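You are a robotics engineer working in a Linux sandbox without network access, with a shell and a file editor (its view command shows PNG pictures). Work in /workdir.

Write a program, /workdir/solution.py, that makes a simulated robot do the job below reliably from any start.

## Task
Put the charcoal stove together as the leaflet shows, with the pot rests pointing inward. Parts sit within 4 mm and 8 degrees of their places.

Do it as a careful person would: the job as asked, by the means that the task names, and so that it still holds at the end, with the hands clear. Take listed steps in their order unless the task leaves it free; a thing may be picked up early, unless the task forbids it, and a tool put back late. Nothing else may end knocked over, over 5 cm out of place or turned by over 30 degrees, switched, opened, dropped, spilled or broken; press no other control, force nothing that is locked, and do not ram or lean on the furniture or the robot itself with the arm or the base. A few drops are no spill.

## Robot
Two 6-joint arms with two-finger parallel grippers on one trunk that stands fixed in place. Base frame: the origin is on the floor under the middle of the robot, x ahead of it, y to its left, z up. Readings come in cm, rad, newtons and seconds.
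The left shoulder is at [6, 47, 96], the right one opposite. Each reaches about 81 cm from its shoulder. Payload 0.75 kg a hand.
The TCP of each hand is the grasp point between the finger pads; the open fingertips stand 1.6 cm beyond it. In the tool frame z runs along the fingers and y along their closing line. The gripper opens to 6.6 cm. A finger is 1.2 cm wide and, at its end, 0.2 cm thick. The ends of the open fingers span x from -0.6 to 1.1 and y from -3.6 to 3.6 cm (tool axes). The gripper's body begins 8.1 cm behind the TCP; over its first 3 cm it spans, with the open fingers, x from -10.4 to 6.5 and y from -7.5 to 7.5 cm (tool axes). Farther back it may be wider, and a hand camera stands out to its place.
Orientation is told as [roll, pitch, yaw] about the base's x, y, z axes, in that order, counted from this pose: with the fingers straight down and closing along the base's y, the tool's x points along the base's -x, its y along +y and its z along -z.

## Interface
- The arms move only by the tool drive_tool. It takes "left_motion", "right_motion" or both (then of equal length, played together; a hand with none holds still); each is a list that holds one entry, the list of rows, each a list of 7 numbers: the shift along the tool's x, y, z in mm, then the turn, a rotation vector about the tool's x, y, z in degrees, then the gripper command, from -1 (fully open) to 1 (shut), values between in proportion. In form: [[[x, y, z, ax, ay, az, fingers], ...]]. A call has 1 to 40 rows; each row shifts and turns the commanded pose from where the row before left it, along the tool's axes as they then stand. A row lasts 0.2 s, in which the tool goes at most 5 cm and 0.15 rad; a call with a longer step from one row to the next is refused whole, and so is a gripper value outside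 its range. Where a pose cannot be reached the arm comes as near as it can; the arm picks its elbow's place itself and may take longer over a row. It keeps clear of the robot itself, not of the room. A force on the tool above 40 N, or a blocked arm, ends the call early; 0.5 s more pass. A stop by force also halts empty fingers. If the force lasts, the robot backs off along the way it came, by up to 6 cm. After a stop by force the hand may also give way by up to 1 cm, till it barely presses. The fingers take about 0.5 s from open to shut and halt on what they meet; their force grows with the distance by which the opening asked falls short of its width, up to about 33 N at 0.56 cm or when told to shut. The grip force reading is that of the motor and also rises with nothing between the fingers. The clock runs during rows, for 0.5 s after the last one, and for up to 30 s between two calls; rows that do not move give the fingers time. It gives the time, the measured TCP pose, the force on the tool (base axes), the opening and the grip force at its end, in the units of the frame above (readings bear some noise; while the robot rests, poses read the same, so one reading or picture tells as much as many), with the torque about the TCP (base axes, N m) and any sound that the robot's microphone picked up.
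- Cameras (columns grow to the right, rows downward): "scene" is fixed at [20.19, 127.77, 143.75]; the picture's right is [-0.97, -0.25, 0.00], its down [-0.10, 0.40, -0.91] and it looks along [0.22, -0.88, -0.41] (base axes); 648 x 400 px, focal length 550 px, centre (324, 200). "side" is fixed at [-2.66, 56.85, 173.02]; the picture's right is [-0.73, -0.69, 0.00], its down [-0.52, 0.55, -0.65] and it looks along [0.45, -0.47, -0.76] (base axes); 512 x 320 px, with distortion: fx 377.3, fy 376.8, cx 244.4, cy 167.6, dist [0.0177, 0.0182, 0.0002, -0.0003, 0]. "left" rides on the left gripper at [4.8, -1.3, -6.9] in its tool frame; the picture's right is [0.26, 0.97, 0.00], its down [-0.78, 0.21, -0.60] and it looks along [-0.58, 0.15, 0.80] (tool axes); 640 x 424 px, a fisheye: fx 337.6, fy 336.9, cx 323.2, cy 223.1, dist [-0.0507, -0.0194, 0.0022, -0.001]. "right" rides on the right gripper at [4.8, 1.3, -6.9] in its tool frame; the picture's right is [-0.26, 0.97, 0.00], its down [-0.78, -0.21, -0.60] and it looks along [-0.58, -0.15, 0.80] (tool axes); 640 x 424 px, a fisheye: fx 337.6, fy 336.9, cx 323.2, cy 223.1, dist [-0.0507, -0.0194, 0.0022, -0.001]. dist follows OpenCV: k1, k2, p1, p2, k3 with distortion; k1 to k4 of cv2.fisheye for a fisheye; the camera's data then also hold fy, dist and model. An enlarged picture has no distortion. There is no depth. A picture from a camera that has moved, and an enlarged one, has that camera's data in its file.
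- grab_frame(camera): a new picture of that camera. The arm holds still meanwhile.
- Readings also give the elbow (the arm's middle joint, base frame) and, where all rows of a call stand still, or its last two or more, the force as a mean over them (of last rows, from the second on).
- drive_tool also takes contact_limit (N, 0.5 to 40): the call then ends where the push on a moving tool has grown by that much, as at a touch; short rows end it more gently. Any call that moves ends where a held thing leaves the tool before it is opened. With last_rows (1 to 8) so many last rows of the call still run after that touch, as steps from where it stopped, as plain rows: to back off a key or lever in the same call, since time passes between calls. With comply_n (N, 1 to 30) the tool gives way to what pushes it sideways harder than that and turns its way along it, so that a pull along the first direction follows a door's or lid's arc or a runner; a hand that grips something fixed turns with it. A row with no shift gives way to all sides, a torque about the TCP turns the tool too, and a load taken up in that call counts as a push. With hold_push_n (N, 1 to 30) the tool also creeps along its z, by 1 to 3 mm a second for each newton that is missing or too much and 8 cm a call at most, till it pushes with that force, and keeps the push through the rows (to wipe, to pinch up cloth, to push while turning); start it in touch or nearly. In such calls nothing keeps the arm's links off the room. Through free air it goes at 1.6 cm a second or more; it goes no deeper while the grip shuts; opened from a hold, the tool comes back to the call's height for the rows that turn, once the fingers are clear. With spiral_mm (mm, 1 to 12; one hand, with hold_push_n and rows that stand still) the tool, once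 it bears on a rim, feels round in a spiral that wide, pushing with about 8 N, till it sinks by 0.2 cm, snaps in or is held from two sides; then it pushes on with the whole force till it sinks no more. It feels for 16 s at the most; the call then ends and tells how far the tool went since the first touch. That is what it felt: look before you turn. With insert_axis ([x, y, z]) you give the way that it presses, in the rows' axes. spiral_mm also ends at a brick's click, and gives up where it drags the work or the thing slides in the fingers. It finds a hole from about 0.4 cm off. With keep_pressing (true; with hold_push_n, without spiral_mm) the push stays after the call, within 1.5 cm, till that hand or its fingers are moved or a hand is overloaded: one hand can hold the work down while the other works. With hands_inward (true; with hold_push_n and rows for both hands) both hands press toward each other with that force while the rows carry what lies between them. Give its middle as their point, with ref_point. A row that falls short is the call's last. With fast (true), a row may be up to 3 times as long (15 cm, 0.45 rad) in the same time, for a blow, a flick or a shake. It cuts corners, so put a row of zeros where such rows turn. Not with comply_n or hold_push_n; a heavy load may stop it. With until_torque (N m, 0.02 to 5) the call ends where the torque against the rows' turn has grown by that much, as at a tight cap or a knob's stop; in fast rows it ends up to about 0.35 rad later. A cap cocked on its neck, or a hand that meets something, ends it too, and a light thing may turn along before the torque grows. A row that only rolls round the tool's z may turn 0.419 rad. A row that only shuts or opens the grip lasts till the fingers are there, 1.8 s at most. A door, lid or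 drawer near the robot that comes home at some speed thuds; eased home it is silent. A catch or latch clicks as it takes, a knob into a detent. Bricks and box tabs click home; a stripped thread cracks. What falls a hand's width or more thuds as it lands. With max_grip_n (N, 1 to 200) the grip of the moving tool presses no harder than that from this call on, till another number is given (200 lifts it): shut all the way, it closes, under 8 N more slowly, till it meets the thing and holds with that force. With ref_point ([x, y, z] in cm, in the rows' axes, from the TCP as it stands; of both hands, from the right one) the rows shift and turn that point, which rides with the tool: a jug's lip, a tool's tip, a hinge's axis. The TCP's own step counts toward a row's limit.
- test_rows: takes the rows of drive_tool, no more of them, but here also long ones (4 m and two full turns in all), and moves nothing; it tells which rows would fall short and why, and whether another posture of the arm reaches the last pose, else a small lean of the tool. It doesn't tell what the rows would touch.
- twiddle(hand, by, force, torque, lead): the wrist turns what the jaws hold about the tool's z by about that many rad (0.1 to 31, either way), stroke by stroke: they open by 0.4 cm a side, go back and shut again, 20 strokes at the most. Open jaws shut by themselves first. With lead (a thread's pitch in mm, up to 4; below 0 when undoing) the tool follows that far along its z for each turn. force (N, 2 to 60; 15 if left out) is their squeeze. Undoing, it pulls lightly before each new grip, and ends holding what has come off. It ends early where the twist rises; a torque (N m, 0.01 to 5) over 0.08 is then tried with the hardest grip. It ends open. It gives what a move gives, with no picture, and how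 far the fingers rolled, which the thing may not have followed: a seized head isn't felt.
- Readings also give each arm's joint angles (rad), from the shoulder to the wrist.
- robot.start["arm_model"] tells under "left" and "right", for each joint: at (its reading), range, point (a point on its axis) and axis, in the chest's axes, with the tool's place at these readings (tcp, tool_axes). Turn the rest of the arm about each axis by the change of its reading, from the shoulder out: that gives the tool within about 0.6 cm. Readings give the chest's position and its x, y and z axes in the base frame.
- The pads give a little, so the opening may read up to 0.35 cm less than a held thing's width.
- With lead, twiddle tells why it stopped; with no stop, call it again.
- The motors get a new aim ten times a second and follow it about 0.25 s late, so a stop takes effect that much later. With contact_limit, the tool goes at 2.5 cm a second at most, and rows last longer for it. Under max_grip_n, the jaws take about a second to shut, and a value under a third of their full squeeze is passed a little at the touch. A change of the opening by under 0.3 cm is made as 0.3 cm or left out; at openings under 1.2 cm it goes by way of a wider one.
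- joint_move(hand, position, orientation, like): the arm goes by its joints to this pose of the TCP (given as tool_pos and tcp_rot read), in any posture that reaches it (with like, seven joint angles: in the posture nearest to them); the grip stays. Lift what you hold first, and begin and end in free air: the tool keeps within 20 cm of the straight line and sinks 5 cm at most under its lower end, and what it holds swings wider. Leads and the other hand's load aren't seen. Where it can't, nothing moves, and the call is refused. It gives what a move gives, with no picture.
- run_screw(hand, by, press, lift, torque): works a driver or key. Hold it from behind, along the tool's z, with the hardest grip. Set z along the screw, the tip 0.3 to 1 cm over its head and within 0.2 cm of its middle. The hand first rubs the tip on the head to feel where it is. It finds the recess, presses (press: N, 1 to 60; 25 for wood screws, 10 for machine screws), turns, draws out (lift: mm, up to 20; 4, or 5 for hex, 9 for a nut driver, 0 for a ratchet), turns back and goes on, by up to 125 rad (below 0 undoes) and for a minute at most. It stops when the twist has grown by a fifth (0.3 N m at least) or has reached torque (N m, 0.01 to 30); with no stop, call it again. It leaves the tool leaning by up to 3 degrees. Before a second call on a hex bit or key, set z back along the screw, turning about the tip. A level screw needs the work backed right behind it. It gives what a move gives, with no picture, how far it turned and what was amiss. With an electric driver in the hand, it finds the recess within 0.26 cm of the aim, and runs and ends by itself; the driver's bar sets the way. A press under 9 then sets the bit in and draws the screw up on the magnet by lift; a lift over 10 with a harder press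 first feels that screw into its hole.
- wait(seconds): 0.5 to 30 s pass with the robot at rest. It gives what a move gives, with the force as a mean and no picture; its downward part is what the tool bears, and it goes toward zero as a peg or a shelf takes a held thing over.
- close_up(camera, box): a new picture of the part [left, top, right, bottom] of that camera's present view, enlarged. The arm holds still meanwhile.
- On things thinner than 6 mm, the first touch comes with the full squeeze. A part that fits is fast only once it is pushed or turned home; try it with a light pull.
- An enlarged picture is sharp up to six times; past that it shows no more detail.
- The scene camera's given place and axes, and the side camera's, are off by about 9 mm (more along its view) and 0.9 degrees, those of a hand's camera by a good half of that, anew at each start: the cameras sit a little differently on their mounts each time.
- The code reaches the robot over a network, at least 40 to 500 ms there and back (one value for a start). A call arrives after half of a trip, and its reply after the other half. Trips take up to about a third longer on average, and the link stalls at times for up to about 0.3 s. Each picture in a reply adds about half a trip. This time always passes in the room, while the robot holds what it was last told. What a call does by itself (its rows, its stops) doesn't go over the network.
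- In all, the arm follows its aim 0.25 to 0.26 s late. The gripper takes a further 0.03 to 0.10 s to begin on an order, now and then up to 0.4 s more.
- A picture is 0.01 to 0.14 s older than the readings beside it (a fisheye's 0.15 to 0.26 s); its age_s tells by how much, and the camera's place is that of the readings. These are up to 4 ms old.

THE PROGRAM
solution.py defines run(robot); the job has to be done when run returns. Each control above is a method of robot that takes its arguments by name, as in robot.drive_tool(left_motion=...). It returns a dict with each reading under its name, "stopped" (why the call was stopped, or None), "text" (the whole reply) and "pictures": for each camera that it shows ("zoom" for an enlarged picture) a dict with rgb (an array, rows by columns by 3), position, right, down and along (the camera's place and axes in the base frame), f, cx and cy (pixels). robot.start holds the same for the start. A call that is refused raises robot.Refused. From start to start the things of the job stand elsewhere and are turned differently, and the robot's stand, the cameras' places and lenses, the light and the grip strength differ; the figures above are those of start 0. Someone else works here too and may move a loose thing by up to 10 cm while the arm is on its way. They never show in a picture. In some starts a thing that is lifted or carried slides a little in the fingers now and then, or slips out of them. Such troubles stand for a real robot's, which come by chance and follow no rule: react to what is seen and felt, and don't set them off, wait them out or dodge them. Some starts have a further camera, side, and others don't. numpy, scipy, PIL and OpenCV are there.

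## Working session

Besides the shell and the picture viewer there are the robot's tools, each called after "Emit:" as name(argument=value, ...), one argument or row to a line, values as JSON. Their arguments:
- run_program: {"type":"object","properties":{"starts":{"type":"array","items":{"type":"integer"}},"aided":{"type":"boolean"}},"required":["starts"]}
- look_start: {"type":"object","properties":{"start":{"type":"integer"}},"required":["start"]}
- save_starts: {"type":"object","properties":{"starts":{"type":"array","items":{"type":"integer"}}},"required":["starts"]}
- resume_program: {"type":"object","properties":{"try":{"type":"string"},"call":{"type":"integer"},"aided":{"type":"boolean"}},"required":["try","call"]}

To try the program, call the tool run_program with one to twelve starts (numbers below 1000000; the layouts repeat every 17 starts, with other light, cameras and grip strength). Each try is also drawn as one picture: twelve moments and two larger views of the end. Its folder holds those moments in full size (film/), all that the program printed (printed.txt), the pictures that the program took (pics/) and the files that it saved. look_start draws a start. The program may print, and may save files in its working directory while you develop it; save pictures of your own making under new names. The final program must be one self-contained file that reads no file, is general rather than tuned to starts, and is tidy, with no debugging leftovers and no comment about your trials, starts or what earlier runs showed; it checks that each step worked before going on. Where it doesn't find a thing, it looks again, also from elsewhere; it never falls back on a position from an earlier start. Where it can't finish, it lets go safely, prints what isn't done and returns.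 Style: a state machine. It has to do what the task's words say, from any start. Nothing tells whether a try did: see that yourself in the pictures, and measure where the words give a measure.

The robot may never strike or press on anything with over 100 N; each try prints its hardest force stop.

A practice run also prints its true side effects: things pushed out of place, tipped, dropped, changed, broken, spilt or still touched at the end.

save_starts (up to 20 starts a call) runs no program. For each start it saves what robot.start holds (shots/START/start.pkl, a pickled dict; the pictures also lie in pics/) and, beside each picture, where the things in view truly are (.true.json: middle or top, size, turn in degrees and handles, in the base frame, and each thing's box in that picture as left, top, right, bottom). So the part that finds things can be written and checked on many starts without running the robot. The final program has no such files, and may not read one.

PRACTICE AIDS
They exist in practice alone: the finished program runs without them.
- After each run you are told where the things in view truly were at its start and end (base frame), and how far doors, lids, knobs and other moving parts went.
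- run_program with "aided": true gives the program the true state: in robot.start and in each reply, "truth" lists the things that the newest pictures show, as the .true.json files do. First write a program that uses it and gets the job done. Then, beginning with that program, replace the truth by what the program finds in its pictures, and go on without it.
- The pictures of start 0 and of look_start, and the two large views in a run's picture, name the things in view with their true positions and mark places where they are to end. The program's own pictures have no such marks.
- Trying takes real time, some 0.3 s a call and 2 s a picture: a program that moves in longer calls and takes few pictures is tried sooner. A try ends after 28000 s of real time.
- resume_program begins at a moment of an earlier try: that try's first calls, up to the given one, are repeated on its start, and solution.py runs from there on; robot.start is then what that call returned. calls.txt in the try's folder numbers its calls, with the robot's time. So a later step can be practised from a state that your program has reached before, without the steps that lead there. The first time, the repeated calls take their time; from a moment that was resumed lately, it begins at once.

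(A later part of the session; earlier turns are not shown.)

```bash
cd /workdir; cat src/50_kinds.py src/70_plan.py
```

```text
# ---------------------------------------------------------------- how the parts are held, and where they go

CELL, FIELD_MARGIN = 0.2, 1.6


def pinches(point, closing, approach, width, beyond, tilts, blindness=lambda camera: 0.0, weakness=0.0):
    """Grasps of a point with the fingertips some way beyond it, tilted about the closing line.

    Each is the tool's pose, the width held, the cost of a carry by it and the further cost of fitting the thing
    by it, which depends on the side that the camera is on.
    """
    grasps = []
    for tilt, side in itertools.product(tilts, (1, -1)):
        z = Rotation.from_rotvec(rad(tilt) * closing).apply(approach)
        camera = np.cross(side * closing, z)
        tool = pose(np.c_[camera, side * closing, z], point) @ shift(-0.35, 0, beyond - 1.6)
        grasps.append((tool, width, weakness, blindness(camera)))
    return grasps


def unfit(camera):
    """For grasps that only serve to set a fallen thing right."""
    return np.inf


class Kind:
    """What is known beforehand of one kind of thing.

    seats are its places in the body's frame, and play tells how it can lie there. way holds the poses, counted from
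    a seat, by which it gets there: some from which the seat shows, the last one in free air and the one where it is
    let go. focus is where to look at it, and ups are the directions in it that can point up on the bench.
    """

    def __init__(self, name, colour, shape, trim=None, weight=0.0, grasps=(), seats=(), way=(), twins=(0,),
                 lookalikes=(), tolerance=0.1, regrasp_cost=7.0, focus=None, play=None, ups=(Z,)):
        self.name, self.colour, self.weight = name, colour, weight
        self.shape = union(shape, trim) if trim else shape
        self.skin, self.skin_normals = shape.surface(160)
        self.points = self.shape.surface(250)[0]
        corners = self.shape.triangles.reshape(-1, 3)
        self.low, self.high = corners.min(0), corners.max(0)
        self.middle = (self.low + self.high) / 2
        volumes = np.linalg.det(self.shape.triangles)
        self.centre = volumes @ self.shape.triangles.sum(1) / 4 / volumes.sum()
        self.radius = norm(corners - self.middle, axis=1).max()
        self.grasps, self.widths, self.weakness, self.blindness = (np.array([g[k] for g in grasps]) for k in range(4))
        self.seats, self.way, self.twins = list(seats), np.array(way), turn("z", np.array(twins))
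        self.lookalikes, self.tolerance, self.regrasp_cost = lookalikes, tolerance, regrasp_cost
        self.focus, self.play = self.middle if focus is None else np.array(focus), play
        turns = [pose(Rotation.align_vectors([Z], [up])[0].as_matrix()) for up in ups]
        self.lies = np.array([shift(*-apply(T, self.middle)[:2], -apply(T, corners)[:, 2].min()) @ T for T in turns])

    def cloud(self):
        return self.shape.surface(int(1000 * self.radius ** 2))[0]

    def creases(self):
        """Points spread along the sharp edges: their places, the edges' directions and the normals of both faces."""
        a, b, n1, n2 = self.shape.edges[self.shape.sharp].transpose(1, 0, 2)
        ends = np.cumsum(norm(b - a, axis=1))
        marks = (np.arange(110) + 0.5) * ends[-1] / 110
        i = np.searchsorted(ends, marks)
        return b[i] - unit(b - a)[i] * (ends[i] - marks)[:, None], unit(b - a)[i], n1[i], n2[i]

    def field(self):
        empty = np.ones(((self.high - self.low + 2 * FIELD_MARGIN) / CELL).astype(int) + 1, bool)
        empty[tuple(np.rint((self.cloud - self.low + FIELD_MARGIN) / CELL).astype(int).T)] = False
        return ndimage.distance_transform_edt(empty, return_distances=False, return_indices=True).astype(np.int16)

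    def distance(self, points):
        """How far points, given in the thing's frame, are from its surface."""
        cells = (points - self.low + FIELD_MARGIN) / CELL
        i, j, k = np.clip(np.rint(cells).astype(int), 0, np.array(self.field.shape[1:]) - 1).T
        return CELL * norm(cells - self.field[:, i, j, k].T, axis=-1)


def lining_grasps():
    grasps = []
    for offset in (0, -12, 12, -25, 25, -40, 40, -50, 50):
        wall = turn("z", offset) @ shift(9.42, 0, 7.58) @ turn("y", 20.6)
        across, along, up = wall[:3, :3].T
        weakness = (offset / 20) ** 2
        grasps += pinches(apply(wall, -0.9 * Z), across, -up, 1.62, 0.6, range(-75, 76, 15),
                          lambda camera: 60 * max(camera[2] - 0.4, 0) ** 2, weakness)
        grasps += pinches(apply(wall, -7.1 * Z), across, up, 1.75, 0.6, range(-60, 61, 30), unfit, weakness)
        if abs(offset) == 50:
            grasps += pinches(apply(wall, -3.8 * Z), across, -np.sign(offset) * along, 1.68, 0.6, range(-60, 61, 15),
                              unfit, weakness)
    return grasps


def pan_grasps():
    """The pan is carried by a side wall, since it swings down in a pinch of its round knob."""
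    return [grasp for x, y in itertools.product((-4.4, 1), (-3.72, 3.72))
            for grasp in pinches((x, y, 1.6), Y, -Z, 0.27, 0.55, range(-40, 31, 10),
                                 lambda camera: 3.0 * (camera[0] > 0))]


def shutter_grasps():
    grasps = pinches((0, 0, 6.7), Y, -Z, 2.2, 0.55, range(-40, 41, 10), lambda camera: 3.0 * (camera[2] > 0.01))
    for side in (1, -1):
        grasps += pinches((0, 0, 6.45), Y, -Z, 2.2, 0.1, side * np.array([50, 60, 75, 90, 110, 130]),
                          lambda camera: 3.0 * (camera[2] > 0.01), 0.5)
        for z in (1.4, 4):
            grasps += pinches((0, 4 * side, z), X, -side * Y, 0.3, 0.55, range(-60, 61, 30), unfit, 2)
        grasps += pinches((0, 2 * side, 0.7), X, Z, 0.3, 0.55, range(-60, 61, 30), unfit, 2)
    return grasps


def rest_grasps():
    """The camera sees the socket only from outside the peg."""
    def blindness(camera):
        return 6.0 * (camera[0] < 0) + 100 * max(camera[2] - 0.3, 0) ** 2

    grasps = []
    for x in (-0.7, -2.4):
        grasps += pinches((x, 0, 5.85), Y, -Z, 1.2, 0.5, range(-40, 51, 10), blindness, -x / 2)
    for point, width in (((-1.5, 0, 5.72), 1.2), ((-4.5, 0, 5.72), 1.2), ((0, 0, 3), 0.98)):
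        grasps += pinches(point, Y, -Z, width, 0.05, range(120, 320, 15), unfit, 1)
    for side, (tilts, beyond) in itertools.product((1, -1), (((-15, 0, 15), 0.25), ((-60, -45, -30, 30, 45, 60), 0))):
        grasps += pinches((-4.2, 0, 5.72), Z, side * Y, 1.36, beyond, tilts, unfit, 1)
        grasps += pinches((0, 0, 2.6), X, side * Y, 0.98, beyond, tilts, unfit, 2)
    return grasps


def handle_grasps():
    """The grasps of the handle at +y."""
    grasps = []
    for lean in (0, 15, 30, 45):
        bar = turn("x", -lean)
        grasps += pinches((-1.0, 13.62, 11.3), bar[:3, 1], -bar[:3, 2], 0.6, 1.0, range(-45, 31, 15),
                          weakness=(lean / 60) ** 2)
    return grasps


BODY = Kind("body", GREY, body_shape(), weight=12.0, grasps=handle_grasps(), lookalikes=turn("z", range(60, 360, 60)))
PAN = Kind("ash pan", GREY, *pan_shapes(), weight=1.5, tolerance=0.2, lookalikes=turn("z", [180]), grasps=pan_grasps(),
           focus=(-8, 0, 2), seats=[shift(-5.6, 0, 2.2)], play=doubt(0.3, 0.15, 0.05, 0.5, 0.5, 2),
           way=[shift(-16.5, 0, 2.4), shift(-15.2, 0, 0.55), shift(-4.9, 0, 0.2)])
KNOB = Kind("ash pan's knob", WOOD, pan_shapes()[1],
            grasps=pinches((-9.3, 0, 1.27), Y, -Z, 2.2, 0.5, range(-60, 1, 10), lambda camera: 5.0 * (camera[0] > 0)))
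SHUTTER = Kind("shutter", RED, union(*shutter_shapes()), weight=0.7, tolerance=0.06, twins=(0, 180), regrasp_cost=15,
               grasps=shutter_grasps(), focus=(0, 0, 5), ups=[(1, 0, 0.1), (-1, 0, 0.1)], seats=[shift(-12.54, 0, 2.2)],
               play=doubt(0.08, 0.15, 0.3, 1, 2.5, 1.5), way=[shift(-1.5, 0, 7), shift(z=4.3), shift(z=0.3)])
GRATE = Kind("grate", GREY, grate_shape(), weight=2.5, twins=(0, 180), lookalikes=turn("z", range(15, 180, 15)),
             grasps=pinches((0, 0, 1.8), X, -Z, 1.0, 0.6, range(-40, 41, 10))
             + pinches((0, 0, 1.8), Y, -Z, 3.14, 0.6, range(-40, 41, 10), weakness=1),
             seats=[shift(z=8.05)], play=doubt(0.2, 0.2, 0.05, 0.6, 0.6, 4), way=[shift(z=9), shift(z=1.2), shift()])
LINING = Kind("lining", RED, lining_shape(), weight=3.0, tolerance=0.15, grasps=lining_grasps(), focus=(7, 0, 7),
              seats=[turn("z", a) @ shift(z=8.61) for a in (60, 180, 300)], play=doubt(0.2, 0.2, 0.06, 0.6, 0.6, 2),
              way=[shift(1.8, 0, 10), shift(1.8, 0, 8.3), shift(0.15, 0, 0.8)], ups=[Z, (-0.94, 0, 0.34)])
REST = Kind("pot rest", GREY, rest_shape(), weight=0.7, regrasp_cost=15, grasps=rest_grasps(), focus=(-1, 0, 5.5),
            seats=[turn("z", a) @ shift(11.26, 0, 11.55) for a in (0, 120, 240)], play=doubt(0.05, 0.05, 0.3, 2, 2, 4),
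            way=[shift(-4, 0, 7), shift(-1, 1.3, 6), shift(0, -1.3, 5.2), shift(z=3.5), shift(z=0.3)],
            ups=[X + Z, -X, Y, -Y])
SHUTTER_STAND = Kind("shutter's stand", WOOD, shutter_stand_shape())
REST_STAND = Kind("pot rests' stand", WOOD, rest_stand_shape())


class Rack(Kind):
    """A stand with the parts that come in it."""

    def __init__(self, stand, part, places):
        super().__init__(stand.name, part.colour, union(*(part.shape.at(T) for T in places)), stand.shape)
        self.stand, self.part, self.places, self.twins = stand, part, places, part.twins
        self.lookalikes = [shift(2 * part.middle[0]) @ turn("z", 180)]


RACKS = [Rack(SHUTTER_STAND, SHUTTER, [shift(z=1.2)]),
         Rack(REST_STAND, REST, [shift(0.08, y, 1.17) @ turn("y", -3) for y in (-6, 0, 6)])]
LAID_OUT = [BODY, LINING, LINING, LINING, GRATE, PAN, *RACKS]
LEAFLET = [PAN, SHUTTER, GRATE, LINING, REST]
FROM_ABOVE = [GRATE, LINING, REST]
LOCKED_BY = {PAN: SHUTTER, GRATE: LINING, LINING: REST}


# ---------------------------------------------------------------- planning

STAND_OFF = shift(z=-5.5)  # where the open hand waits before a grasp and after it
LIFT = shift(z=4)
LEAST_PLAY = 1.1  # how much wider than a thing the fingers open at least


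def ball_middles(poses, balls):
    return balls[..., :3] @ poses[..., :3, :3].swapaxes(-1, -2) + poses[..., None, :3, 3]


def gaps(poses, balls, obstacles, headroom=None):
    """How far each ball is from the nearest obstacle at each of the poses; an obstacle is a kind and its pose."""
    middles = ball_middles(poses, balls)
    room = headroom(middles) if headroom else np.full(middles.shape[:-1], 99.0)
    for kind, T in obstacles:
        near = norm(middles - apply(T, kind.middle), axis=-1) < kind.radius + balls[..., 3] + 3
        room[near] = np.minimum(room[near], kind.distance(apply(inv(T), middles[near])))
    return room - balls[..., 3]


def crowding(tools, balls, obstacles, headroom=None):
    room = (gaps(tools, balls, obstacles, headroom) / (0.6 + 0.5 * np.minimum(balls[..., 3], 2))).min(-1)
    return np.where(room > 0.05, 8 * np.maximum(1 - room, 0) ** 2, np.inf)


def open_balls(widths):
    return np.array([hand_balls(round(width + LEAST_PLAY, 1)) for width in widths])


def tools_along(ways, grasps):
    """For each way of a thing and each grasp, the tool's poses on it, and last the one where it stands off."""
    tools = ways[:, None] @ grasps[:, None]
    return np.concatenate([tools, tools[:, :, -1:] @ STAND_OFF], axis=2)


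def slant_cost(tools):
    return 0.8 * np.arccos(-tools[..., -1, 2, 2].clip(-1, 1)) ** 2


def reach_cost(hand, tools):
    q = hand.joints(tools)
    return np.where(np.ptp(q, axis=-2).max(-1) < 1.5, strain(q).max(-1), np.inf) + slant_cost(tools)


def placed(things):
    return [(thing.kind, thing.pose) for thing in things]


def footprint(obstacles):
    return np.concatenate([np.zeros((0, 3))] + [apply(T, kind.points) for kind, T in obstacles])[:, :2]


def way_down(T):
    return np.stack([LIFT @ T, T], axis=-3)


def by_way_of(start, stops, place_costs, weakness, end, most):
    """The cost of getting a thing to its end by each first place, hand and grasp; and the cheapest chain's places.

    start, stops and end hold the cost of each hand and grasp there. No place counts as farther from the end than most.
    """
    onward, next_place, layers = end, np.full(end.shape, -1), []
    for _ in range(4):
        leaving = (stops + weakness + onward).reshape(len(stops), -1)
        layers.append(next_place.ravel()[leaving.argmin(1)])
        via = stops + (np.minimum(leaving.min(1), most) + place_costs)[:, None, None]
        next_place, onward = np.where(via.min(0) < end, via.argmin(0), -1), np.minimum(via.min(0), end)
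    chain = [(start + via).min((1, 2)).argmin()]
    while layers[-1][chain[-1]] >= 0:
        chain.append(layers.pop()[chain[-1]])
    return start + via, chain


@dataclasses.dataclass
class Plan:
    """Which hand takes a thing how, and by which way, given in the frame base, it puts it down."""
    cost: float
    thing: Thing
    hand: Hand
    grasp: np.ndarray
    width: float
    base: Frame
    way: np.ndarray


class Planner:
    def __init__(self, world):
        self.world = world

    def effort(self, hand, ways, grasps, widths, obstacles):
        """The cost of leading a thing along each way by each grasp."""
        tools = tools_along(ways, grasps)
        cost = reach_cost(hand, tools)
        way, grasp = np.nonzero(np.isfinite(cost))
        cost[way, grasp] += crowding(tools[way, grasp], open_balls(widths)[grasp, None], obstacles,
                                     self.world.headroom).max(-1)
        return cost

    def pick_costs(self, thing):
        """The cost of taking a thing up with each hand and grasp."""
        kind, way = thing.kind, np.array([[self.way_out(thing), thing.pose]])
        return kind.weakness + [self.effort(hand, way, kind.grasps, kind.widths, placed(self.world.known(thing)))[0]
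                                for hand in self.world.hands]

    def bench_places(self, thing, keep_clear):
        """Free places on the bench for a thing, its lie at each, and a cost that falls with the room around it."""
        kind, world = thing.kind, self.world
        random = np.random.default_rng(0)
        lies = random.integers(len(kind.lies), size=(2, 3000)).min(0)
        poses = turn("z", random.uniform(0, 360, 3000)) @ kind.lies[lies]
        poses[:, :3, 3] += apply(world.bench.pose, random.choice(world.on_bench, 3000))
        points = ball_middles(poses, kind.points[::4])[..., :2]
        room = np.min([KDTree(taken).query(points, distance_upper_bound=8)[0].min(1) + spare for taken, spare in
                       ((footprint(placed(world.known(thing)) + keep_clear), 0), (world.off_bench[:, :2], 1.5))], 0)
        costs = np.where(room > 3.2, 2 * np.maximum(1 - room / 8, 0) + 2 * (lies > 0), np.inf)
        some = np.r_[0, np.nonzero(np.isfinite(costs))[0][:800]]
        return poses[some], lies[some], costs[some]

    def next_carry(self, things, keep_clear, station, avoid):
        """Shares the free seats out among things of a kind, and gives the easiest carry that this asks for."""
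        seats = self.world.free_seats(things[0].kind)
        plans = [[self.plan(thing, seat, keep_clear, station, avoid) for seat in seats] for thing in things]
        shares = [[some[k] for some, k in zip(plans, order)] for order in itertools.permutations(range(len(seats)))]
        best = min(shares, key=lambda share: sum(plan.cost if plan else 100 for plan in share))
        return min(filter(None, best), key=lambda plan: plan.cost, default=None)

    def plan(self, thing, seat, keep_clear, station, avoid):
        """The cheapest next carry that brings a thing toward a seat.

        It is set down on the bench where one grasp doesn't serve at both ends, or where the body has yet to be
        brought to a station.
        """
        kind, world, hands = thing.kind, self.world, self.world.hands
        obstacles, holder = placed(world.known(thing)), thing.parent if thing.parent in hands else None
        grasps, widths, costs, blindness = kind.grasps, kind.widths, kind.weakness, kind.blindness
        if holder:
            blindness = np.r_[blindness, blindness[norm(inv(grasps) - thing.local, axis=(1, 2)).argmin()]]
            grasps, widths = np.r_[grasps, [inv(thing.local)]], np.r_[widths, holder.arm.opening]
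            costs = np.r_[costs, np.inf]
            start = np.full((2, len(grasps)), np.inf)
            start[hands.index(holder), -1] = 0
        else:
            start = self.pick_costs(thing) + sum(2 * (norm(grasps - grasp, axis=(1, 2)) < 0.1) for grasp in avoid)

        def efforts(ways, obstacles):
            return np.stack([self.effort(hand, ways, grasps, widths, obstacles) for hand in hands], axis=1)

        park, ways = station is not None, kind.seats[seat] @ kind.way @ kind.twins[:, None]
        ends = efforts(station @ ways, [(BODY, station)]) if park else efforts(world.body.pose @ ways, obstacles)
        ends += blindness
        totals = start + ends + (np.inf if park else 0)
        if totals.min() > start.min() + ends.min() + kind.regrasp_cost or np.isinf(totals.min()):
            places, lies, place_costs = self.bench_places(thing, keep_clear)
            low = crowding(kind.lies[:, None] @ grasps, open_balls(widths), [], lambda points: points[..., 2])
            stops = np.stack([low[lies]] * 2, axis=1)
            for k, (place, stop) in itertools.product(range(2), zip(places, stops)):
                some = np.isfinite(stop[k])
                stop[k, some] += reach_cost(hands[k], tools_along(way_down(place[None]), grasps[some]))[0]
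            unchecked, place_costs = np.ones(len(places), bool), place_costs + kind.regrasp_cost
            for _ in range(len(places) + 1):
                vias, used = by_way_of(start, stops, place_costs, costs, ends.min(0), 30 if park else np.inf)
                used = [place for place in used if unchecked[place]]
                if not used:
                    break
                stops[used], unchecked[used] = efforts(way_down(places[used]), obstacles), False
            totals = np.r_[totals, vias]
        if np.isinf(totals.min()):
            return None
        end, hand, grasp = np.unravel_index(totals.argmin(), totals.shape)
        base, way = ((world.body, ways[end]) if end < len(ways)
                     else (world.bench, way_down(inv(world.bench.pose) @ places[end - len(ways)])))
        return Plan(totals.min(), thing, hands[hand], grasps[grasp], widths[grasp], base, way)

    def way_out(self, thing):
        """The pose at which a thing is free of what it lies on or in."""
        kind, body = thing.kind, self.world.body.pose
        for seat in kind.seats:
            entry, end = (apply(body @ T, kind.middle) for T in (seat @ kind.way[-2], seat))
            along = unit(entry - end)
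            depth = (entry - thing.middle) @ along
            if 0.3 < depth < norm(entry - end) + 2 and norm(entry - thing.middle - depth * along) < 3:
                return shift(*(depth + 0.8) * along + 0.3 * Z) @ thing.pose
        return LIFT @ thing.pose

    def route(self, hand, goal):
        """Postures by which a hand, with what it holds, gets to a goal clear of everything."""
        arm, held = hand.arm, self.world.held(hand)
        balls, found = hand_balls(round(arm.opening, 1)), []
        if held:
            balls = np.r_[balls, np.pad(apply(held.local, held.kind.points[::3]), ((0, 0), (0, 1)))]
        heights = [hand.tool(q)[2, 3] for q in (arm.q, goal)]
        for level in (None, *(max(heights) + np.array([0, 3, 6, 10, 14, 18, 23]))):
            vias = [] if level is None else [arm.raised(q, level - z) for q, z in zip((arm.q, goal), heights)]
            corners = np.array([arm.q, *vias, goal])
            tools = hand.tool(resample(corners, np.linspace(0, 1, len(corners)), np.linspace(0, 1, 30 * len(corners))))
            room = gaps(tools, balls, placed(self.world.known(held)), self.world.headroom)
            middles = ball_middles(tools, balls)
            wanted = np.minimum(3, np.min([room[k] + 0.3 * norm(middles - middles[k], axis=-1) for k in (0, -1)], 0))
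            lack = (1 - (room + 0.3) / (np.maximum(wanted, 0) + 0.3)).clip(0)[room < wanted - 0.05].max(initial=0)
            found.append((row_times(tools, 20).sum() + 150 * lack ** 2, lack, corners[1:]))
        _, lack, corners = min(found, key=first)
        if lack > 0.8:
            raise Trouble("no free way for the %s hand" % hand.name)
        return corners

    def viewpoint(self, hands, point, distance, but, avoid=()):
        """A hand and a posture in which its camera has a good sight of a point, away from some places of it."""
        world, found = self.world, []
        turns = np.array([turn("z", azimuth) @ turn("y", 180 - tilt) @ turn("z", azimuth + roll)
                          for tilt in (0, 20, 40) for azimuth in range(0, 360 if tilt else 1, 45)
                          for roll in range(0, 360, 30)])
        for hand in hands:
            eye, other = hand.camera.local[:3, 3], world.other(hand)
            tools = shift(*point) @ turns @ shift(*-eye - distance * unit(np.array([-0.36, -0.07 * hand.arm.sign, 1])))
            q = hand.joints(tools)
            eyes = tools[:, :3, :3] @ eye + tools[:, :3, 3]
            room = gaps(tools, hand_balls(FULLY_OPEN), placed(world.known()), world.headroom).min(1)
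            apart = norm(arm_points(hand, q)[:, :, None] - arm_points(other, other.arm.q), axis=-1).min((1, 2))
            cost = (strain(q) + 0.5 * abs(q - hand.arm.q).max(1) + 12 * (unit(eyes - point)[:, 2] - 0.88) ** 2
                    + np.where((room > 4) & (apart > 19), 0, np.inf)
                    + sum(5 * np.maximum(1 - norm(eyes - place, axis=1) / 15, 0) for place in avoid))
            for k in np.argsort(cost)[:25]:
                back = inv(tools[k] @ hand.camera.local)
                screens = apply(back @ hand.camera.pose, world.screens(hand, *but))
                unseen = hidden(apply(back, point + 3 * np.array([X, Y, -X, -Y, 0 * Z])), screens).mean()
                found.append((cost[k] + 6 * unseen, hand, q[k]))
        cost, hand, q = min(found, key=first)
        if np.isinf(cost):
            raise Trouble("no place to look from")
        return hand, q


def arm_points(hand, q):
    """Points along the forearm and the hand."""
    elbow, wrist, tip = (hand.arm.frames(q)[k][..., :3, 3] for k in (2, 3, 6))
    return np.stack([elbow, (elbow + wrist) / 2, wrist, (wrist + tip) / 2, tip], axis=-2)
```

```bash
cd /workdir; cat src/60_world.py
```

```text
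# ---------------------------------------------------------------- where things are

class Belief:
    """One Kalman filter over the errors of all frames."""

    def __init__(self):
        self.frames, self.covariance = [], np.zeros((0, 0))

    def add(self, frame, spread):
        self.frames.append(frame)
        self.covariance = np.pad(self.covariance, (0, 6))
        self.covariance[-6:, -6:] = spread
        return slice(len(self.covariance) - 6, len(self.covariance))

    def correct(self, frame, viewpoint, seen, noise):
        """Takes in that one frame was seen to have this pose in another."""
        made = np.zeros(len(self.covariance))
        for _ in range(3):
            expected, slope = frame.seen_from(viewpoint)
            shared = self.covariance @ slope.T
            gain = shared @ inv(slope @ shared + noise)
            changes = gain @ (to_step(inv(expected) @ seen) + slope @ made) - made
            made += changes
            for one, change in zip(self.frames, changes.reshape(-1, 6)):
                one.nudge(change)
        self.covariance -= gain @ shared.T
        self.covariance = (self.covariance + self.covariance.T) / 2


class Frame:
    """An uncertain pose within a parent frame."""

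    def __init__(self, belief, parent, local, spread):
        self.belief, self.parent, self.local = belief, parent, local
        self.slots = belief.add(self, spread)

    @property
    def pose(self):
        return self.parent.pose @ self.local if self.parent else self.local

    def slope(self):
        """How the filter's errors move this frame, in its own axes."""
        slope = np.zeros((6, len(self.belief.covariance)))
        slope[:, self.slots] = np.eye(6)
        return slope + adjoint(inv(self.local)) @ self.parent.slope() if self.parent else slope

    def nudge(self, step):
        self.local = self.local @ to_pose(step)

    def seen_from(self, frame):
        T = inv(frame.pose) @ self.pose
        return T, self.slope() - adjoint(inv(T)) @ frame.slope()

    def loosen(self, spread):
        self.belief.covariance[self.slots, self.slots] += spread

    def fade(self, kept, spread):
        self.belief.covariance[self.slots] *= kept
        self.belief.covariance[:, self.slots] *= kept
        self.loosen((1 - kept ** 2) * spread)

    def put(self, parent, local, spread):
        self.parent, self.local = parent, local
        self.fade(0, spread)

    def hand_to(self, parent):
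        local, slope = self.seen_from(parent)
        change = np.eye(len(self.belief.covariance))
        change[self.slots] = slope
        self.belief.covariance = change @ self.belief.covariance @ change.T
        self.parent, self.local = parent, local


class Wrist(Frame):
    """The tool as the joints' readings give it, each with an offset that is learnt."""

    def __init__(self, belief, arm):
        super().__init__(belief, None, None, np.diag([0.02, 0.02, 0.02, 0.05, 0.05, 0.06]) ** 2)
        self.arm, self.offsets = arm, np.zeros(6)

    @property
    def pose(self):
        return self.arm.tool(self.arm.q + self.offsets)

    def slope(self):
        return adjoint(pose(self.pose[:3, :3].T)) @ self.arm.jacobian(self.arm.q + self.offsets) @ super().slope()

    def nudge(self, step):
        self.offsets = self.offsets + step


class Hand(Frame):
    """The tool where it truly is, with its camera."""
    SLACK = doubt(0.12, 0.3)

    def __init__(self, belief, arm):
        super().__init__(belief, Wrist(belief, arm), np.eye(4), self.SLACK)
        self.arm, self.name = arm, arm.name
        self.camera = Frame(belief, self, np.eye(4), doubt(0.45, 0.5))
        self.wood = None

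    def catch_up(self):
        kept = np.exp(-0.01 - self.arm.travel / 0.8)
        self.local, self.arm.travel = to_pose(kept * to_step(self.local)), 0.0
        self.fade(kept, self.SLACK)

    def joints(self, T):
        return self.arm.joints(T @ inv(self.local)) - self.parent.offsets

    def tool(self, q):
        return self.arm.tool(q + self.parent.offsets) @ self.local


class Thing(Frame):
    """It is lost until it has been found; seat tells which of its kind's seats it has been seen in."""

    def __init__(self, kind, parent):
        super().__init__(parent.belief, parent, shift(50), np.zeros((6, 6)))
        self.kind, self.seat, self.fittings = kind, None, 0
        self.lost, self.doubtful, self.strayed = True, False, False

    @property
    def middle(self):
        return apply(self.pose, self.kind.middle)

    def leeway(self):
        """How it may have slid, in the fingers or where it lies."""
        if isinstance(self.parent, Hand):
            return carried(inv(self.local) @ shift(0.35, 0, 1), doubt(0.35, 0.08, 0.35, 2.5, 10, 2.5))
        if self.parent.parent:
            return upright_doubt(self.kind, self.pose, 0.3, 4)
        return upright_doubt(self.kind, self.pose, 0.8, 0.8, 0.02, 0.2, 0.2, 6)


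def upright_doubt(kind, T, *sizes):
    """A covariance about a thing's middle, in the room's axes, told in the thing's own frame."""
    return carried(pose(T[:3, :3].T, kind.middle), doubt(*sizes))


SURE = 0.58  # the merit from which a find counts
DECK_EDGE = (17.8, 83.5)  # x and z of the front edge of the deck that the arms stand on


class World:
    """Keeps track of the hands and the things by looking."""
    MATCH_NOISE = doubt(0.015, 0.3)
    SEARCHED = np.mgrid[22:82:1.5, -60:72:1.5, 0:1].reshape(3, -1).T

    def __init__(self, robot, arms):
        self.robot, self.belief = robot, Belief()
        self.hands = [Hand(self.belief, arm) for arm in arms]
        self.bench = Frame(self.belief, None, shift(z=75), doubt(0, 0, 1.5, 0, 0, 0))
        self.things = [Thing(kind, self.bench) for kind in LAID_OUT]
        self.fence, self.off_bench, self.on_bench = np.array([[1.0, 0, -62]]), None, None

    def all(self, kind):
        return [thing for thing in self.things if thing.kind is kind]

    @property
    def body(self):
        return self.things[0]

    def known(self, *but):
        return [thing for thing in self.things
                if not thing.lost and thing not in but and not (thing.parent is self.body and self.body.lost)]

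    def other(self, hand):
        return self.hands[hand is self.hands[0]]

    def loose(self, kind):
        return [thing for thing in self.all(kind) if thing.seat is None]

    def free_seats(self, kind):
        return sorted(set(range(len(kind.seats))) - {thing.seat for thing in self.all(kind)})

    def niches(self, thing):
        """The poses in the body and in a stand that a thing may have slid into."""
        kind = thing.kind
        poses = [self.body.pose @ seat @ T for seat in kind.seats for T in (shift(), kind.way[-1])]
        poses += [stand.pose @ T for rack in RACKS if rack.part is kind for stand in self.all(rack.stand)
                  for T in rack.places]
        return [T for T in poses if all(norm(apply(T, kind.middle) - other.middle) > 1 for other in self.known(thing))]

    def locked(self, thing):
        """Whether a part in the body is kept there by a later one."""
        return any(other.seat is not None for other in self.all(LOCKED_BY.get(thing.kind)))

    def held(self, hand):
        return next((thing for thing in self.known() if thing.parent is hand), None)

    def chart(self, views):
        """Notes where the bench is bare, and draws a fence round that, the robot and the things."""
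        spots, votes = apply(self.bench.pose, self.SEARCHED), 0
        for hand, q, view in views:
            back = inv(hand.tool(q) @ hand.camera.local)
            shown = view.shows(apply(back, spots), apply(back @ hand.camera.pose, self.screens(hand)))
            votes += shown * np.where(view.read(view.colours, view.project(apply(back, spots))) == WOOD, 1, -1)
        things = np.concatenate([apply(thing.pose, thing.kind.points) for thing in self.known()])[:, :2]
        self.off_bench = self.SEARCHED[(votes <= 0) & (KDTree(things).query(spots[:, :2])[0] > 2.5)]
        handy = self.SEARCHED[(abs(self.SEARCHED - (46, 3, 0)) < (16, 58, 1)).all(1)]
        self.on_bench = handy[KDTree(self.off_bench).query(handy)[0] > 6]
        shoulders = [hand.arm.shoulder[:2] for hand in self.hands]
        self.fence = ConvexHull(np.r_[things, self.on_bench[:, :2], shoulders]).equations

    def headroom(self, points):
        """How high points are over the bench, the robot's deck and whatever may stand beyond the fence."""
        beyond = (points[..., :2] @ self.fence[:, :2].T + self.fence[:, 2]).max(-1)
        floor = self.bench.local[2, 3] + np.clip(1.5 * (beyond - 3), 0, 26)
        return np.minimum(points[..., 2] - floor, (points[..., ::2] - DECK_EDGE).max(-1))

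    def picture(self, hand):
        return self.robot.grab_frame(camera=hand.name)["pictures"][hand.name]

    def calibrate(self, hand):
        """Finds how the camera sits by the open fingers, and the colour of the bench below."""
        view = View(self.picture(hand))
        guess = inv(view.pose) @ hand.arm.read_pose
        match = best_match(view, fingers_shape(FULLY_OPEN), guess, carried(inv(guess), doubt(0.5, 0.5)),
                           np.zeros((0, 3, 3)), 6)
        hand.camera.put(hand, inv(match.pose), carried(match.pose, doubt(0.02, 0.4)))
        view.cover(apply(match.pose, fingers_shape(FULLY_OPEN).triangles), 4)
        ahead = self.SEARCHED[(abs(self.SEARCHED - (48, 0, 0)) < (14, 55, 1)).all(1)]
        hand.wood = view.commonest_chroma(apply(inv(view.pose) @ self.bench.pose, ahead))
        return match.score > 0.7

    def view(self, hand):
        hand.catch_up()
        view = View(self.picture(hand), hand.wood)
        view.cover(apply(inv(hand.camera.local), fingers_shape(round(hand.arm.opening, 1)).triangles), 4)
        return view

    def screens(self, hand, *but):
        back = inv(hand.camera.pose)
        return np.concatenate([np.zeros((0, 3, 3))] + [apply(back @ thing.pose, thing.kind.shape.triangles)
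                                                       for thing in self.known(*but)])

    def look(self, hand, things):
        """Takes a picture; tells of each thing whether it was seen where it should be, or None if out of sight."""
        view = self.view(hand)
        return [self.measure(hand, view, thing) for thing in things]

    def measure(self, hand, view, thing):
        guess, slope = thing.seen_from(hand.camera)
        screens = self.screens(hand, thing)
        trace = Trace(view, thing.kind.shape, guess, screens, 300)
        if trace.length < 120:
            return None
        spread = slope @ self.belief.covariance @ slope.T + carried(shift(*trace.points.mean(0)), self.MATCH_NOISE)
        match = best_match(view, thing.kind.shape, guess, spread, screens)
        if match.worth < 0.65 or match.surprise > 15:
            moved = best_match(view, thing.kind.shape, guess, spread + thing.leeway(), screens, 5)
            if moved.worth > max(match.worth + (0.13 if thing.parent is hand else 0.07), 0.5):
                thing.loosen(thing.leeway())
                match = moved
        if match.worth < 0.45:
            return False if trace.length > max(300, 35 * thing.kind.radius) else None
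        self.take_in(hand, thing, match)
        return True

    def take_in(self, hand, thing, match):
        about_middle = functools.partial(carried, shift(*match.middle))
        spread = inv(match.information + inv(about_middle(doubt(3, 20))))
        self.belief.correct(thing, hand.camera, match.pose @ to_pose(spread @ match.gradient),
                            2 * spread + about_middle(self.MATCH_NOISE))

    def unexplained(self, hand, view, kind, screens, alike):
        """The pixels of a thing's colour that the known things alike don't account for, and those that tell nothing.

        Patches much too wide for the thing count as the room behind the bench.
        """
        eye = inv(self.bench.pose) @ hand.camera.pose
        falls = -view.rays(np.indices(view.size).T) @ eye[2, :3]
        girth = np.median(kind.high - kind.low) * view.focal[0] * np.maximum(falls, 0.05) / eye[2, 3]
        known = view.shadow(screens, 1)
        patches = ndimage.label(ndimage.binary_opening((view.colours == WOOD) | known, iterations=2) & ~view.covered)[0]
        bare = (np.bincount(patches.ravel())[patches] > 1500) & (patches > 0)
        blind = view.covered | view.shadow(alike, 1) | (clearance(clearance(bare) > girth) < girth)
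        return (view.colours == kind.colour) & ~blind, blind

    def guesses(self, hand, view, kind, screens, spots):
        """Poses on the bench at which the thing would lie on its colour, with little of that colour around it."""
        mask, blind = self.unexplained(hand, view, kind, screens, screens)
        near = clearance(mask)
        inside, around = np.where(blind, 0.45, np.exp(-near / 6)), np.where(blind, 0.3, mask)
        bench = inv(hand.camera.pose) @ self.bench.pose
        middles = apply(bench, spots + kind.middle * Z)
        pixels, size = view.project(middles), view.focal[0] * kind.radius / norm(middles, axis=1)
        spots = spots[(view.read(near, pixels) < 0.4 * size) & ~view.read(view.covered, pixels)]
        origins, found = apply(bench, spots)[:, None], []
        for lie in turn("z", np.arange(0, 360 // len(kind.twins), 15)) @ kind.lies[0]:
            T = pose(bench[:3, :3]) @ lie
            points, normals = origins + apply(T, kind.skin[::3]), kind.skin_normals[::3] @ T[:3, :3].T
            centres = points.mean(1, keepdims=True)
            outward = np.cross(unit(centres), np.cross(points - centres + normals, unit(centres)))
            weights = dot(outward, outward)
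            fit = (view.read(inside, view.project(points)).mean(1) - 0.8 / weights.sum(1)
                   * dot(weights, view.read(around, view.project(points + 2 * unit(outward)))))
            for _ in range(min(3, len(fit))):
                best = spots[fit.argmax()]
                found.append((fit.max(), shift(*best) @ lie))
                fit[norm(spots - best, axis=1) < kind.radius] = -1
        found.sort(key=lambda guess: -guess[0])
        return [T for fit, T in found[:14] if fit > max(0.35, found[0][0] - 0.25)]

    def find(self, hand, view, thing, spots):
        """Looks for an upright thing at spots on the bench; gives the merit, the match and its pose there."""
        bench, slope = self.bench.seen_from(hand.camera)
        kind, screens, eye = thing.kind, self.screens(hand, thing), inv(bench)[:3, 3]

        def tried(local):
            guess = bench @ local
            spread = (upright_doubt(kind, local, 10, 10, 0.05, 0.3, 0.3, 8)
                      + carried(inv(local), slope @ self.belief.covariance @ slope.T))
            sideways = view.flow(guess, kind.middle[None])[1][0] * norm(apply(guess, kind.middle)) / view.focal[0]
            spread = inv(inv(spread) + sideways.T @ sideways / 1.3 ** 2)
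            for start in likely_poses(view, kind.shape, guess, spread, screens, 1):
                match = Match(view, kind.shape, start, guess, 2 * spread, screens)
                if match.length > 150:
                    shown = view.shows(apply(match.pose, kind.skin), screens).mean()
                    yield (merit(view, kind, match, screens) * min(1, 0.4 + shown), match,
                           laid_flat(kind, inv(bench) @ match.pose, local, eye))

        found = [one for local in self.guesses(hand, view, kind, screens, spots) for one in tried(local)]
        if found:
            best = max(found, key=first)[2]
            found += [one for other in kind.lookalikes for one in tried(best @ other)]
        return max(found, key=first, default=(0.0, None, None))

    def settle(self, hand, thing, match, local):
        """Takes in that a thing was found on the bench."""
        thing.put(self.bench, local, upright_doubt(thing.kind, local, 20, 20, 0.03, 0.2, 0.2, 45))
        thing.lost = False
        self.take_in(hand, thing, match)

    def regain(self, thing, T):
        """Takes in that a lost part was found at a pose."""
        points = apply(inv(self.body.pose) @ T, thing.kind.points)
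        parent = self.body if norm(points.mean(0)[:2]) < 14 and points[:, 2].min() > 1.7 else self.bench
        thing.put(parent, inv(parent.pose) @ T, upright_doubt(thing.kind, T, 0.3, 0.3, 0.2, 2, 2, 3))
        thing.lost, thing.strayed = False, True

    def unpack(self, rack):
        """From here on a stand and the parts in it are things of their own."""
        kind, rack.kind = rack.kind, rack.kind.stand
        for place in kind.places:
            part = Thing(kind.part, rack)
            part.put(rack, place, upright_doubt(kind.part, place, 0.15, 3))
            part.lost = False
            self.things.append(part)


def merit(view, kind, match, screens):
    """A match's score, lessened where the thing would lie on the wrong colour."""
    points = apply(match.pose, kind.skin)
    seen = view.shows(points, np.r_[apply(match.pose, kind.shape.triangles), screens])
    right = (view.read(view.colour_gaps[kind.colour], view.project(points[seen])) < 2.5).sum()
    return match.score * min(1.0, (right + 2) / (0.8 * seen.sum() + 2)) - 0.003 * match.surprise


def laid_flat(kind, T, like, eye):
    """The pose nearest to T, as seen from the eye, in which the thing lies on the bench as it does in another."""
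    level = turn("z", yaw_of(T @ inv(like))) @ like
    here, seen = apply(level, kind.middle), apply(T, kind.middle)
    return shift(*(eye + (seen - eye) * (here[2] - eye[2]) / (seen[2] - eye[2]) - here)) @ level


def nearest_seat(thing):
    """The seat that a thing in the body is nearest to, and the thing's pose in it."""
    kind = thing.kind
    return min(((seat, T @ twin) for seat, T in enumerate(kind.seats) for twin in kind.twins),
               key=lambda seat: norm(apply(seat[1] - thing.local, kind.points)))


def sits_at(thing, T, leniency=1):
    offset = apply(inv(T) @ thing.local, thing.kind.middle) - thing.kind.middle
    return abs(offset).max() < 0.33 * leniency and angle_between(T, thing.local) < 6 * leniency


def seat_of(thing, leniency=1):
    """The seat that a thing sits well in, if any."""
    if thing.lost or getattr(thing.parent, "kind", None) is not BODY:
        return None
    seat, T = nearest_seat(thing)
    return seat if sits_at(thing, T, leniency) else None


def in_mouth(pan):
    """Whether the pan, given in the body's frame, lies far enough in the mouth to be slid on."""
    return (abs((pan.local - PAN.seats[0])[:3, 3]) < (7, 1, 1)).all() and angle_between(pan.local, PAN.seats[0]) < 12
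```

```bash
cd /workdir; cat src/75_station.py src/80_moves.py
```

```text
# ---------------------------------------------------------------- where the body should stand

MIRROR = np.diag([1.0, -1, 1, 1])


@functools.cache
def seat_tools(kind, seat):
    """The tool's ways to a seat that pass the parts fitted before, in the body's frame; the cost and grasp of each."""
    fitted = [(BODY, np.eye(4))] + [(other, T) for other in LEAFLET[:LEAFLET.index(kind) + 1] for T in other.seats
                                    if T is not kind.seats[seat]]
    tools = tools_along(kind.seats[seat] @ kind.way @ kind.twins[:, None], kind.grasps)
    cost = crowding(tools, open_balls(kind.widths)[:, None], fitted).max(-1) + kind.blindness
    total = cost + kind.weakness + 2 * slant_cost(tools)
    good = np.nonzero(total < total.min() + 6.5)
    return tools[good], cost[good], good[1]


def work_cost(planner, stations, kinds):
    """How hard it is to fill the free seats of these kinds with the body at each of the stations."""
    world, total = planner.world, np.zeros(len(stations))
    for kind in kinds:
        starts, table = [planner.pick_costs(thing) for thing in world.loose(kind)], []
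        for seat in world.free_seats(kind):
            tools, cost, grasps = seat_tools(kind, seat)
            ends = cost + np.concatenate([np.stack([reach_cost(hand, some[:, None, None] @ tools)
                                                    for hand in world.hands], axis=1)
                                          for some in np.array_split(stations, 10)])
            regrasp = kind.regrasp_cost * (3 - 2 * np.eye(2)) + ends.min(2)[..., None]
            table.append([np.minimum((start[:, grasps] + ends).min((1, 2)), (start.min(1) + regrasp).min((1, 2)))
                          .clip(0, 50) for start in np.minimum(starts, 25)])
        total += np.min([sum(row[k] for row, k in zip(table, order))
                         for order in itertools.permutations(range(len(table)))], axis=0)
    return total


def handle_holds(planner, way):
    """The cost of carrying the body along a way, and each hand's grasp of a handle."""
    world, total, holds = planner.world, 0.0, {}
    for hand in world.hands:
        grasps = BODY.grasps if world.body.pose[1, 1] * hand.arm.sign < 0 else MIRROR @ BODY.grasps @ MIRROR
        cost = planner.effort(hand, way[None, ::-1], grasps, BODY.widths, [])[0] + BODY.weakness
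        cost += crowding(way[0] @ grasps, open_balls(BODY.widths), placed(world.known()))
        total, holds[hand] = total + cost.min(), grasps[cost.argmin()]
    return total, holds


def way_to_station(planner, kinds):
    """The body's way to where the seats of these kinds are in good reach, or None if it may as well stay."""
    world, here = planner.world, planner.world.body.pose
    spots = np.mgrid[36:52:2, -8:9:2, 0:1].reshape(3, -1).T
    spots = apply(world.bench.pose, spots[KDTree(world.off_bench).query(spots)[0] > 12])
    stations = np.array([here] + [shift(*spot) @ turn("z", yaw_of(here) + yaw)
                                  for spot in spots for yaw in range(-63, 64, 9)])
    cost = work_cost(planner, stations, kinds)
    cost[1:] += [3 + 0.2 * norm((T - here)[:3, 3]) + 0.03 * angle_between(T, here) for T in stations[1:]]
    found = [(cost[0], None)]
    for k in np.argsort(cost)[:60]:
        way = np.array([blend(here, stations[k], t) for t in np.linspace(0, 1, 5)])
        blocking = in_the_way(world, [(BODY, T) for T in way])
        if all(thing.kind in LEAFLET for thing in blocking):
            found.append((cost[k] + 4 * len(blocking) + 0.35 * handle_holds(planner, way)[0], way))
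    return min(found, key=first)[1]


def in_the_way(world, swept):
    """The things on the bench that these shapes would come too near."""
    tree = KDTree(footprint(swept))
    return [thing for thing in world.known(world.body)
            if thing.parent is not world.body and tree.query(footprint(placed([thing])))[0].min() < 1.8]


# ---------------------------------------------------------------- moves

def fingers_down(x, y, z, lean=0):
    return shift(x, y, z) @ turn("y", 180 - lean)


def off_course(T, wanted, points, direction):
    """How far points at the pose T are beside their wanted places, and how far short of them along a direction."""
    errors = apply(wanted, points) - apply(T, points)
    short = errors @ direction
    return norm(errors - short[:, None] * direction, axis=1).max(), short.mean()


class Worker:
    """The moves that the job is made of, each guided by the hands' cameras."""

    def __init__(self, robot):
        self.rig = Rig(robot)
        self.world = World(robot, self.rig.arms)
        self.planner = Planner(self.world)

    def home(self, hand):
        return hand.arm.joints(fingers_down(21, -46 * hand.arm.sign, 109))

    def go_home(self, hand):
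        if abs(self.home(hand) - hand.arm.q).max() > 0.1:
            self.travel(hand, self.home(hand))

    def travel(self, hand, q):
        self.rig.move({hand.arm: self.planner.route(hand, within_range(q))})

    def glide(self, targets, speed=6.0, free=True):
        """Takes hands to poses along straight lines."""
        routes = {}
        for hand, T in targets.items():
            q = hand.joints(np.array([blend(hand.pose, T, t) for t in np.linspace(0, 1, 9)]))
            routes[hand.arm] = within_range(np.unwrap(np.r_[[hand.arm.q], q[1:]], axis=0)[1:])
        self.rig.move(routes, speed, free)

    def keep_in_sight(self, hand, things):
        """Looks; a thing that should show and doesn't is lost. Tells of each whether it was in sight."""
        seen = self.world.look(hand, things)
        for thing, there in zip(things, seen):
            if there is False and thing.parent is not hand:
                raise Missing(thing)
        return seen

    def aim(self, point, distance, eyes, things=()):
        """Turns a free hand's camera on a point of some things, away from its earlier places, and adds to those."""
        free = [hand for hand in self.world.hands if not self.world.held(hand)]
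        hand, q = self.planner.viewpoint(free, point, distance, things, eyes)
        self.go_home(self.world.other(hand))
        self.travel(hand, q)
        if hand.arm.asked_opening < FULLY_OPEN:
            self.rig.set_fingers({hand.arm: FULLY_OPEN})
        eyes.append(hand.camera.pose[:3, 3])
        return hand

    def glance(self, hand, view, but):
        """Checks the things on the bench that a picture shows from near by."""
        for thing in self.world.known(but):
            if thing.parent is not self.world.body and norm(thing.middle - hand.camera.pose[:3, 3]) < 45:
                if self.world.measure(hand, view, thing) is False and thing.kind in LEAFLET:
                    thing.doubtful = thing.parent not in self.world.hands

    def inspect(self, thing):
        """Tells whether a thing is about where it is believed to be, from up to three places."""
        world, eyes, seen, expected = self.world, [], False, thing.local
        for _ in range(3):
            hand = self.aim(apply(thing.pose, thing.kind.focus), 16 + thing.kind.radius, eyes, [thing])
            view = world.view(hand)
            if thing.parent is world.body and world.measure(hand, view, world.body) is False:
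                raise Missing(world.body)
            seen |= bool(world.measure(hand, view, thing))
            self.glance(hand, view, thing)
            if seen and (thing.parent is not world.body or sits_at(thing, expected)):
                break
        return seen

    def confirm(self, thing, point):
        """Takes a close look at a point and makes sure that the thing stands there."""
        world, eyes = self.world, []
        spots = world.SEARCHED[norm((world.SEARCHED - point)[:, :2], axis=1) < 8]
        for _ in range(2):
            hand = self.aim(point, 19 + thing.kind.radius, eyes, [thing])
            worth, match, local = world.find(hand, world.view(hand), thing, spots)
            if worth > SURE:
                world.settle(hand, thing, match, local)
                return True
        thing.lost = True
        return False

    def haunts(self, thing):
        """The points round which to look for a thing, beginning where it was last."""
        last = np.r_[thing.middle[:2], self.world.bench.local[2, 3] + 3]
        grid = [np.r_[x, y, last[2]] for x in (36, 56) for y in (-42, -20, 15, 42)]
        return [last] + sorted(grid, key=lambda point: norm(point - last))

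    def search(self, thing):
        """Looks for a lost thing that stands upright on the bench."""
        world, eyes = self.world, []
        for point in self.haunts(thing):
            hand = self.aim(point, 32, eyes)
            worth, _, local = world.find(hand, world.view(hand), thing, world.SEARCHED)
            if worth > 0.48 and self.confirm(thing, apply(world.bench.pose @ local, thing.kind.middle)):
                return True
        return False

    def sights(self, thing, point, distance, eyes):
        """Looks at a point from two more places."""
        for _ in range(2):
            hand = self.aim(point, distance, eyes)
            view = self.world.view(hand)
            self.glance(hand, view, thing)
            yield Sight(self.world, hand, view, thing)

    def hunt(self, thing):
        """Looks for a lost part that may lie anyhow and on anything."""
        for point in self.haunts(thing):
            sights, eyes = list(self.sights(thing, point, 32, [])), []
            worth, merits, T = Hunt(self.world, thing, sights).likeliest(point, 18)
            for least in (Hunt.PROMISING, Hunt.LIKELY, Hunt.LIKELY):
                if worth < least:
                    break
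                middle = apply(T, thing.kind.middle)
                sights = sights[-2:] + list(self.sights(thing, middle, 15 + thing.kind.radius, eyes))
                worth, merits, T = Hunt(self.world, thing, sights).likeliest(middle, 6)
                if merits[-2:].min() > SURE and np.sort(merits)[1:].mean() > 0.72:
                    self.world.regain(thing, T)
                    return True
        return False

    def reach_for(self, hand, thing, grasp, width):
        """Brings the open fingers round a thing."""
        obstacles, tips = placed(self.world.known()), np.array([[0.35, 1, 1.6], [0.35, -1, 1.6]])
        opening = min((width + play for play in (2.4, 1.7, LEAST_PLAY)), key=lambda opening: crowding(
            thing.pose @ grasp, hand_balls(round(opening, 1)), obstacles, self.world.headroom) - 0.1 * opening)
        self.rig.set_fingers({hand.arm: opening})
        self.travel(hand, hand.joints(thing.pose @ grasp @ STAND_OFF))
        self.keep_in_sight(hand, [thing])
        for back, tries, tolerance in ((2.4, 3, 0.25), (0, 5, 0.14)):
            for _ in range(tries):
                self.glide({hand: thing.pose @ grasp @ shift(z=-back)})
                self.keep_in_sight(hand, [thing])
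                beside, short = off_course(hand.pose, thing.pose @ grasp @ shift(z=-back), tips, hand.pose[:3, 2])
                if beside < tolerance and abs(short) < 0.2 + back / 3:
                    break
            if max(beside, abs(short) - back / 3) > 0.5:
                raise Trouble("the fingers don't get round the " + thing.kind.name)

    def grip(self, hands, width):
        self.rig.set_fingers({hand.arm: 0 for hand in hands})
        if not all(max(width - 0.55, EMPTY) < hand.arm.opening < width + 0.5 for hand in hands):
            raise Trouble("the grip has missed")

    def take(self, hand, thing, grasp, width):
        """Shuts the fingers on a thing, which centres and squares it between them."""
        self.grip([hand], width)
        thing.hand_to(hand)
        thing.local = to_pose(to_step(thing.local @ grasp) * (1, 0, 1, 0, 1, 0)) @ inv(grasp)
        thing.loosen(0.3 * thing.leeway())

    def lead(self, hand, thing, T, **how):
        """Takes a held thing to a pose."""
        self.glide({hand: T @ inv(thing.local)}, **how)

    def watch(self, hand, thing, base):
        """Sees how a held thing lies in the fingers, and where it is before the body or the parts in that."""
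        world, view = self.world, self.world.view(hand)
        thing.loosen(0.003 * thing.leeway())
        if not world.measure(hand, view, thing):
            thing.loosen(3 * thing.leeway())
            if not world.measure(hand, view, thing):
                raise Trouble("the %s doesn't show in the fingers" % thing.kind.name)
        seen = world.measure(hand, view, base) if isinstance(base, Thing) else True
        if seen is False:
            raise Missing(base)
        for part in world.known():
            if seen is None and part.parent is base:
                world.measure(hand, view, part)

    def steer(self, hand, thing, base, T, along, beyond=0.0, free=True):
        """Takes a held thing to a pose in the frame base, or some cm beyond; tells how far off its front end is."""
        self.lead(hand, thing, base.pose @ shift(*beyond * along) @ T, speed=4, free=free)
        self.watch(hand, thing, base)
        depth = apply(T, thing.kind.points) @ along
        return off_course(inv(base.pose) @ thing.pose, T, thing.kind.points[depth > depth.max() - 1], along)

    def insert(self, hand, thing, base, way, farther, aside):
        """Lines a held thing up before its place and feeds it in; tells whether it got there.

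        Its aim is off by some cm, farther from the camera and aside, to make up for what the pictures get wrong.
        """
        entry, end = way[-2:]
        along = unit((end - entry)[:3, 3])
        sight = apply(entry, thing.kind.middle) - (inv(base.pose) @ hand.camera.pose)[:3, 3]
        across = unit(np.cross(along, sight))
        entry = shift(*farther * np.cross(across, along) + aside * across) @ entry
        self.steer(hand, thing, base, entry, along, -0.6)
        for _ in range(8 if isinstance(base, Thing) else 0):
            beside, short = self.steer(hand, thing, base, entry, along)
            if beside < thing.kind.tolerance and abs(short) < 0.3:
                break
        return self.feed(hand, thing, base, entry, end)

    def feed(self, hand, thing, base, entry, end):
        """Leads a held thing on step by step with little force; tells whether it got there without jamming."""
        travel = (end - entry)[:3, 3]
        for done in np.linspace(min(1.0 / norm(travel), 1), 1, int(np.ceil(norm(travel) / 2.2 + 0.55))):
            push = 0.0
            for _ in range(3):
                beside, short = self.steer(hand, thing, base, blend(entry, end, done), unit(travel), push, False)
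                if push + short > 0.85 or short < 0.2 and beside < 0.2 + 2 * thing.kind.tolerance:
                    break
                push = np.clip(push + short, 0, 1 - short)
            if short > 0.4:
                return False
        return True

    def let_go(self, hands):
        """Opens the fingers a little and draws them off."""
        self.rig.set_fingers({hand.arm: hand.arm.opening + LEAST_PLAY for hand in hands})
        for hand in hands:
            hand.arm.load = 0.0
        self.glide({hand: hand.pose @ STAND_OFF for hand in hands})

    def beside(self, hand):
        """The things that a hand may be touching."""
        balls = hand_balls(round(hand.arm.opening, 1))
        return [thing for thing in self.world.known() if gaps(hand.pose, balls, placed([thing])).min() < 1.5]
```

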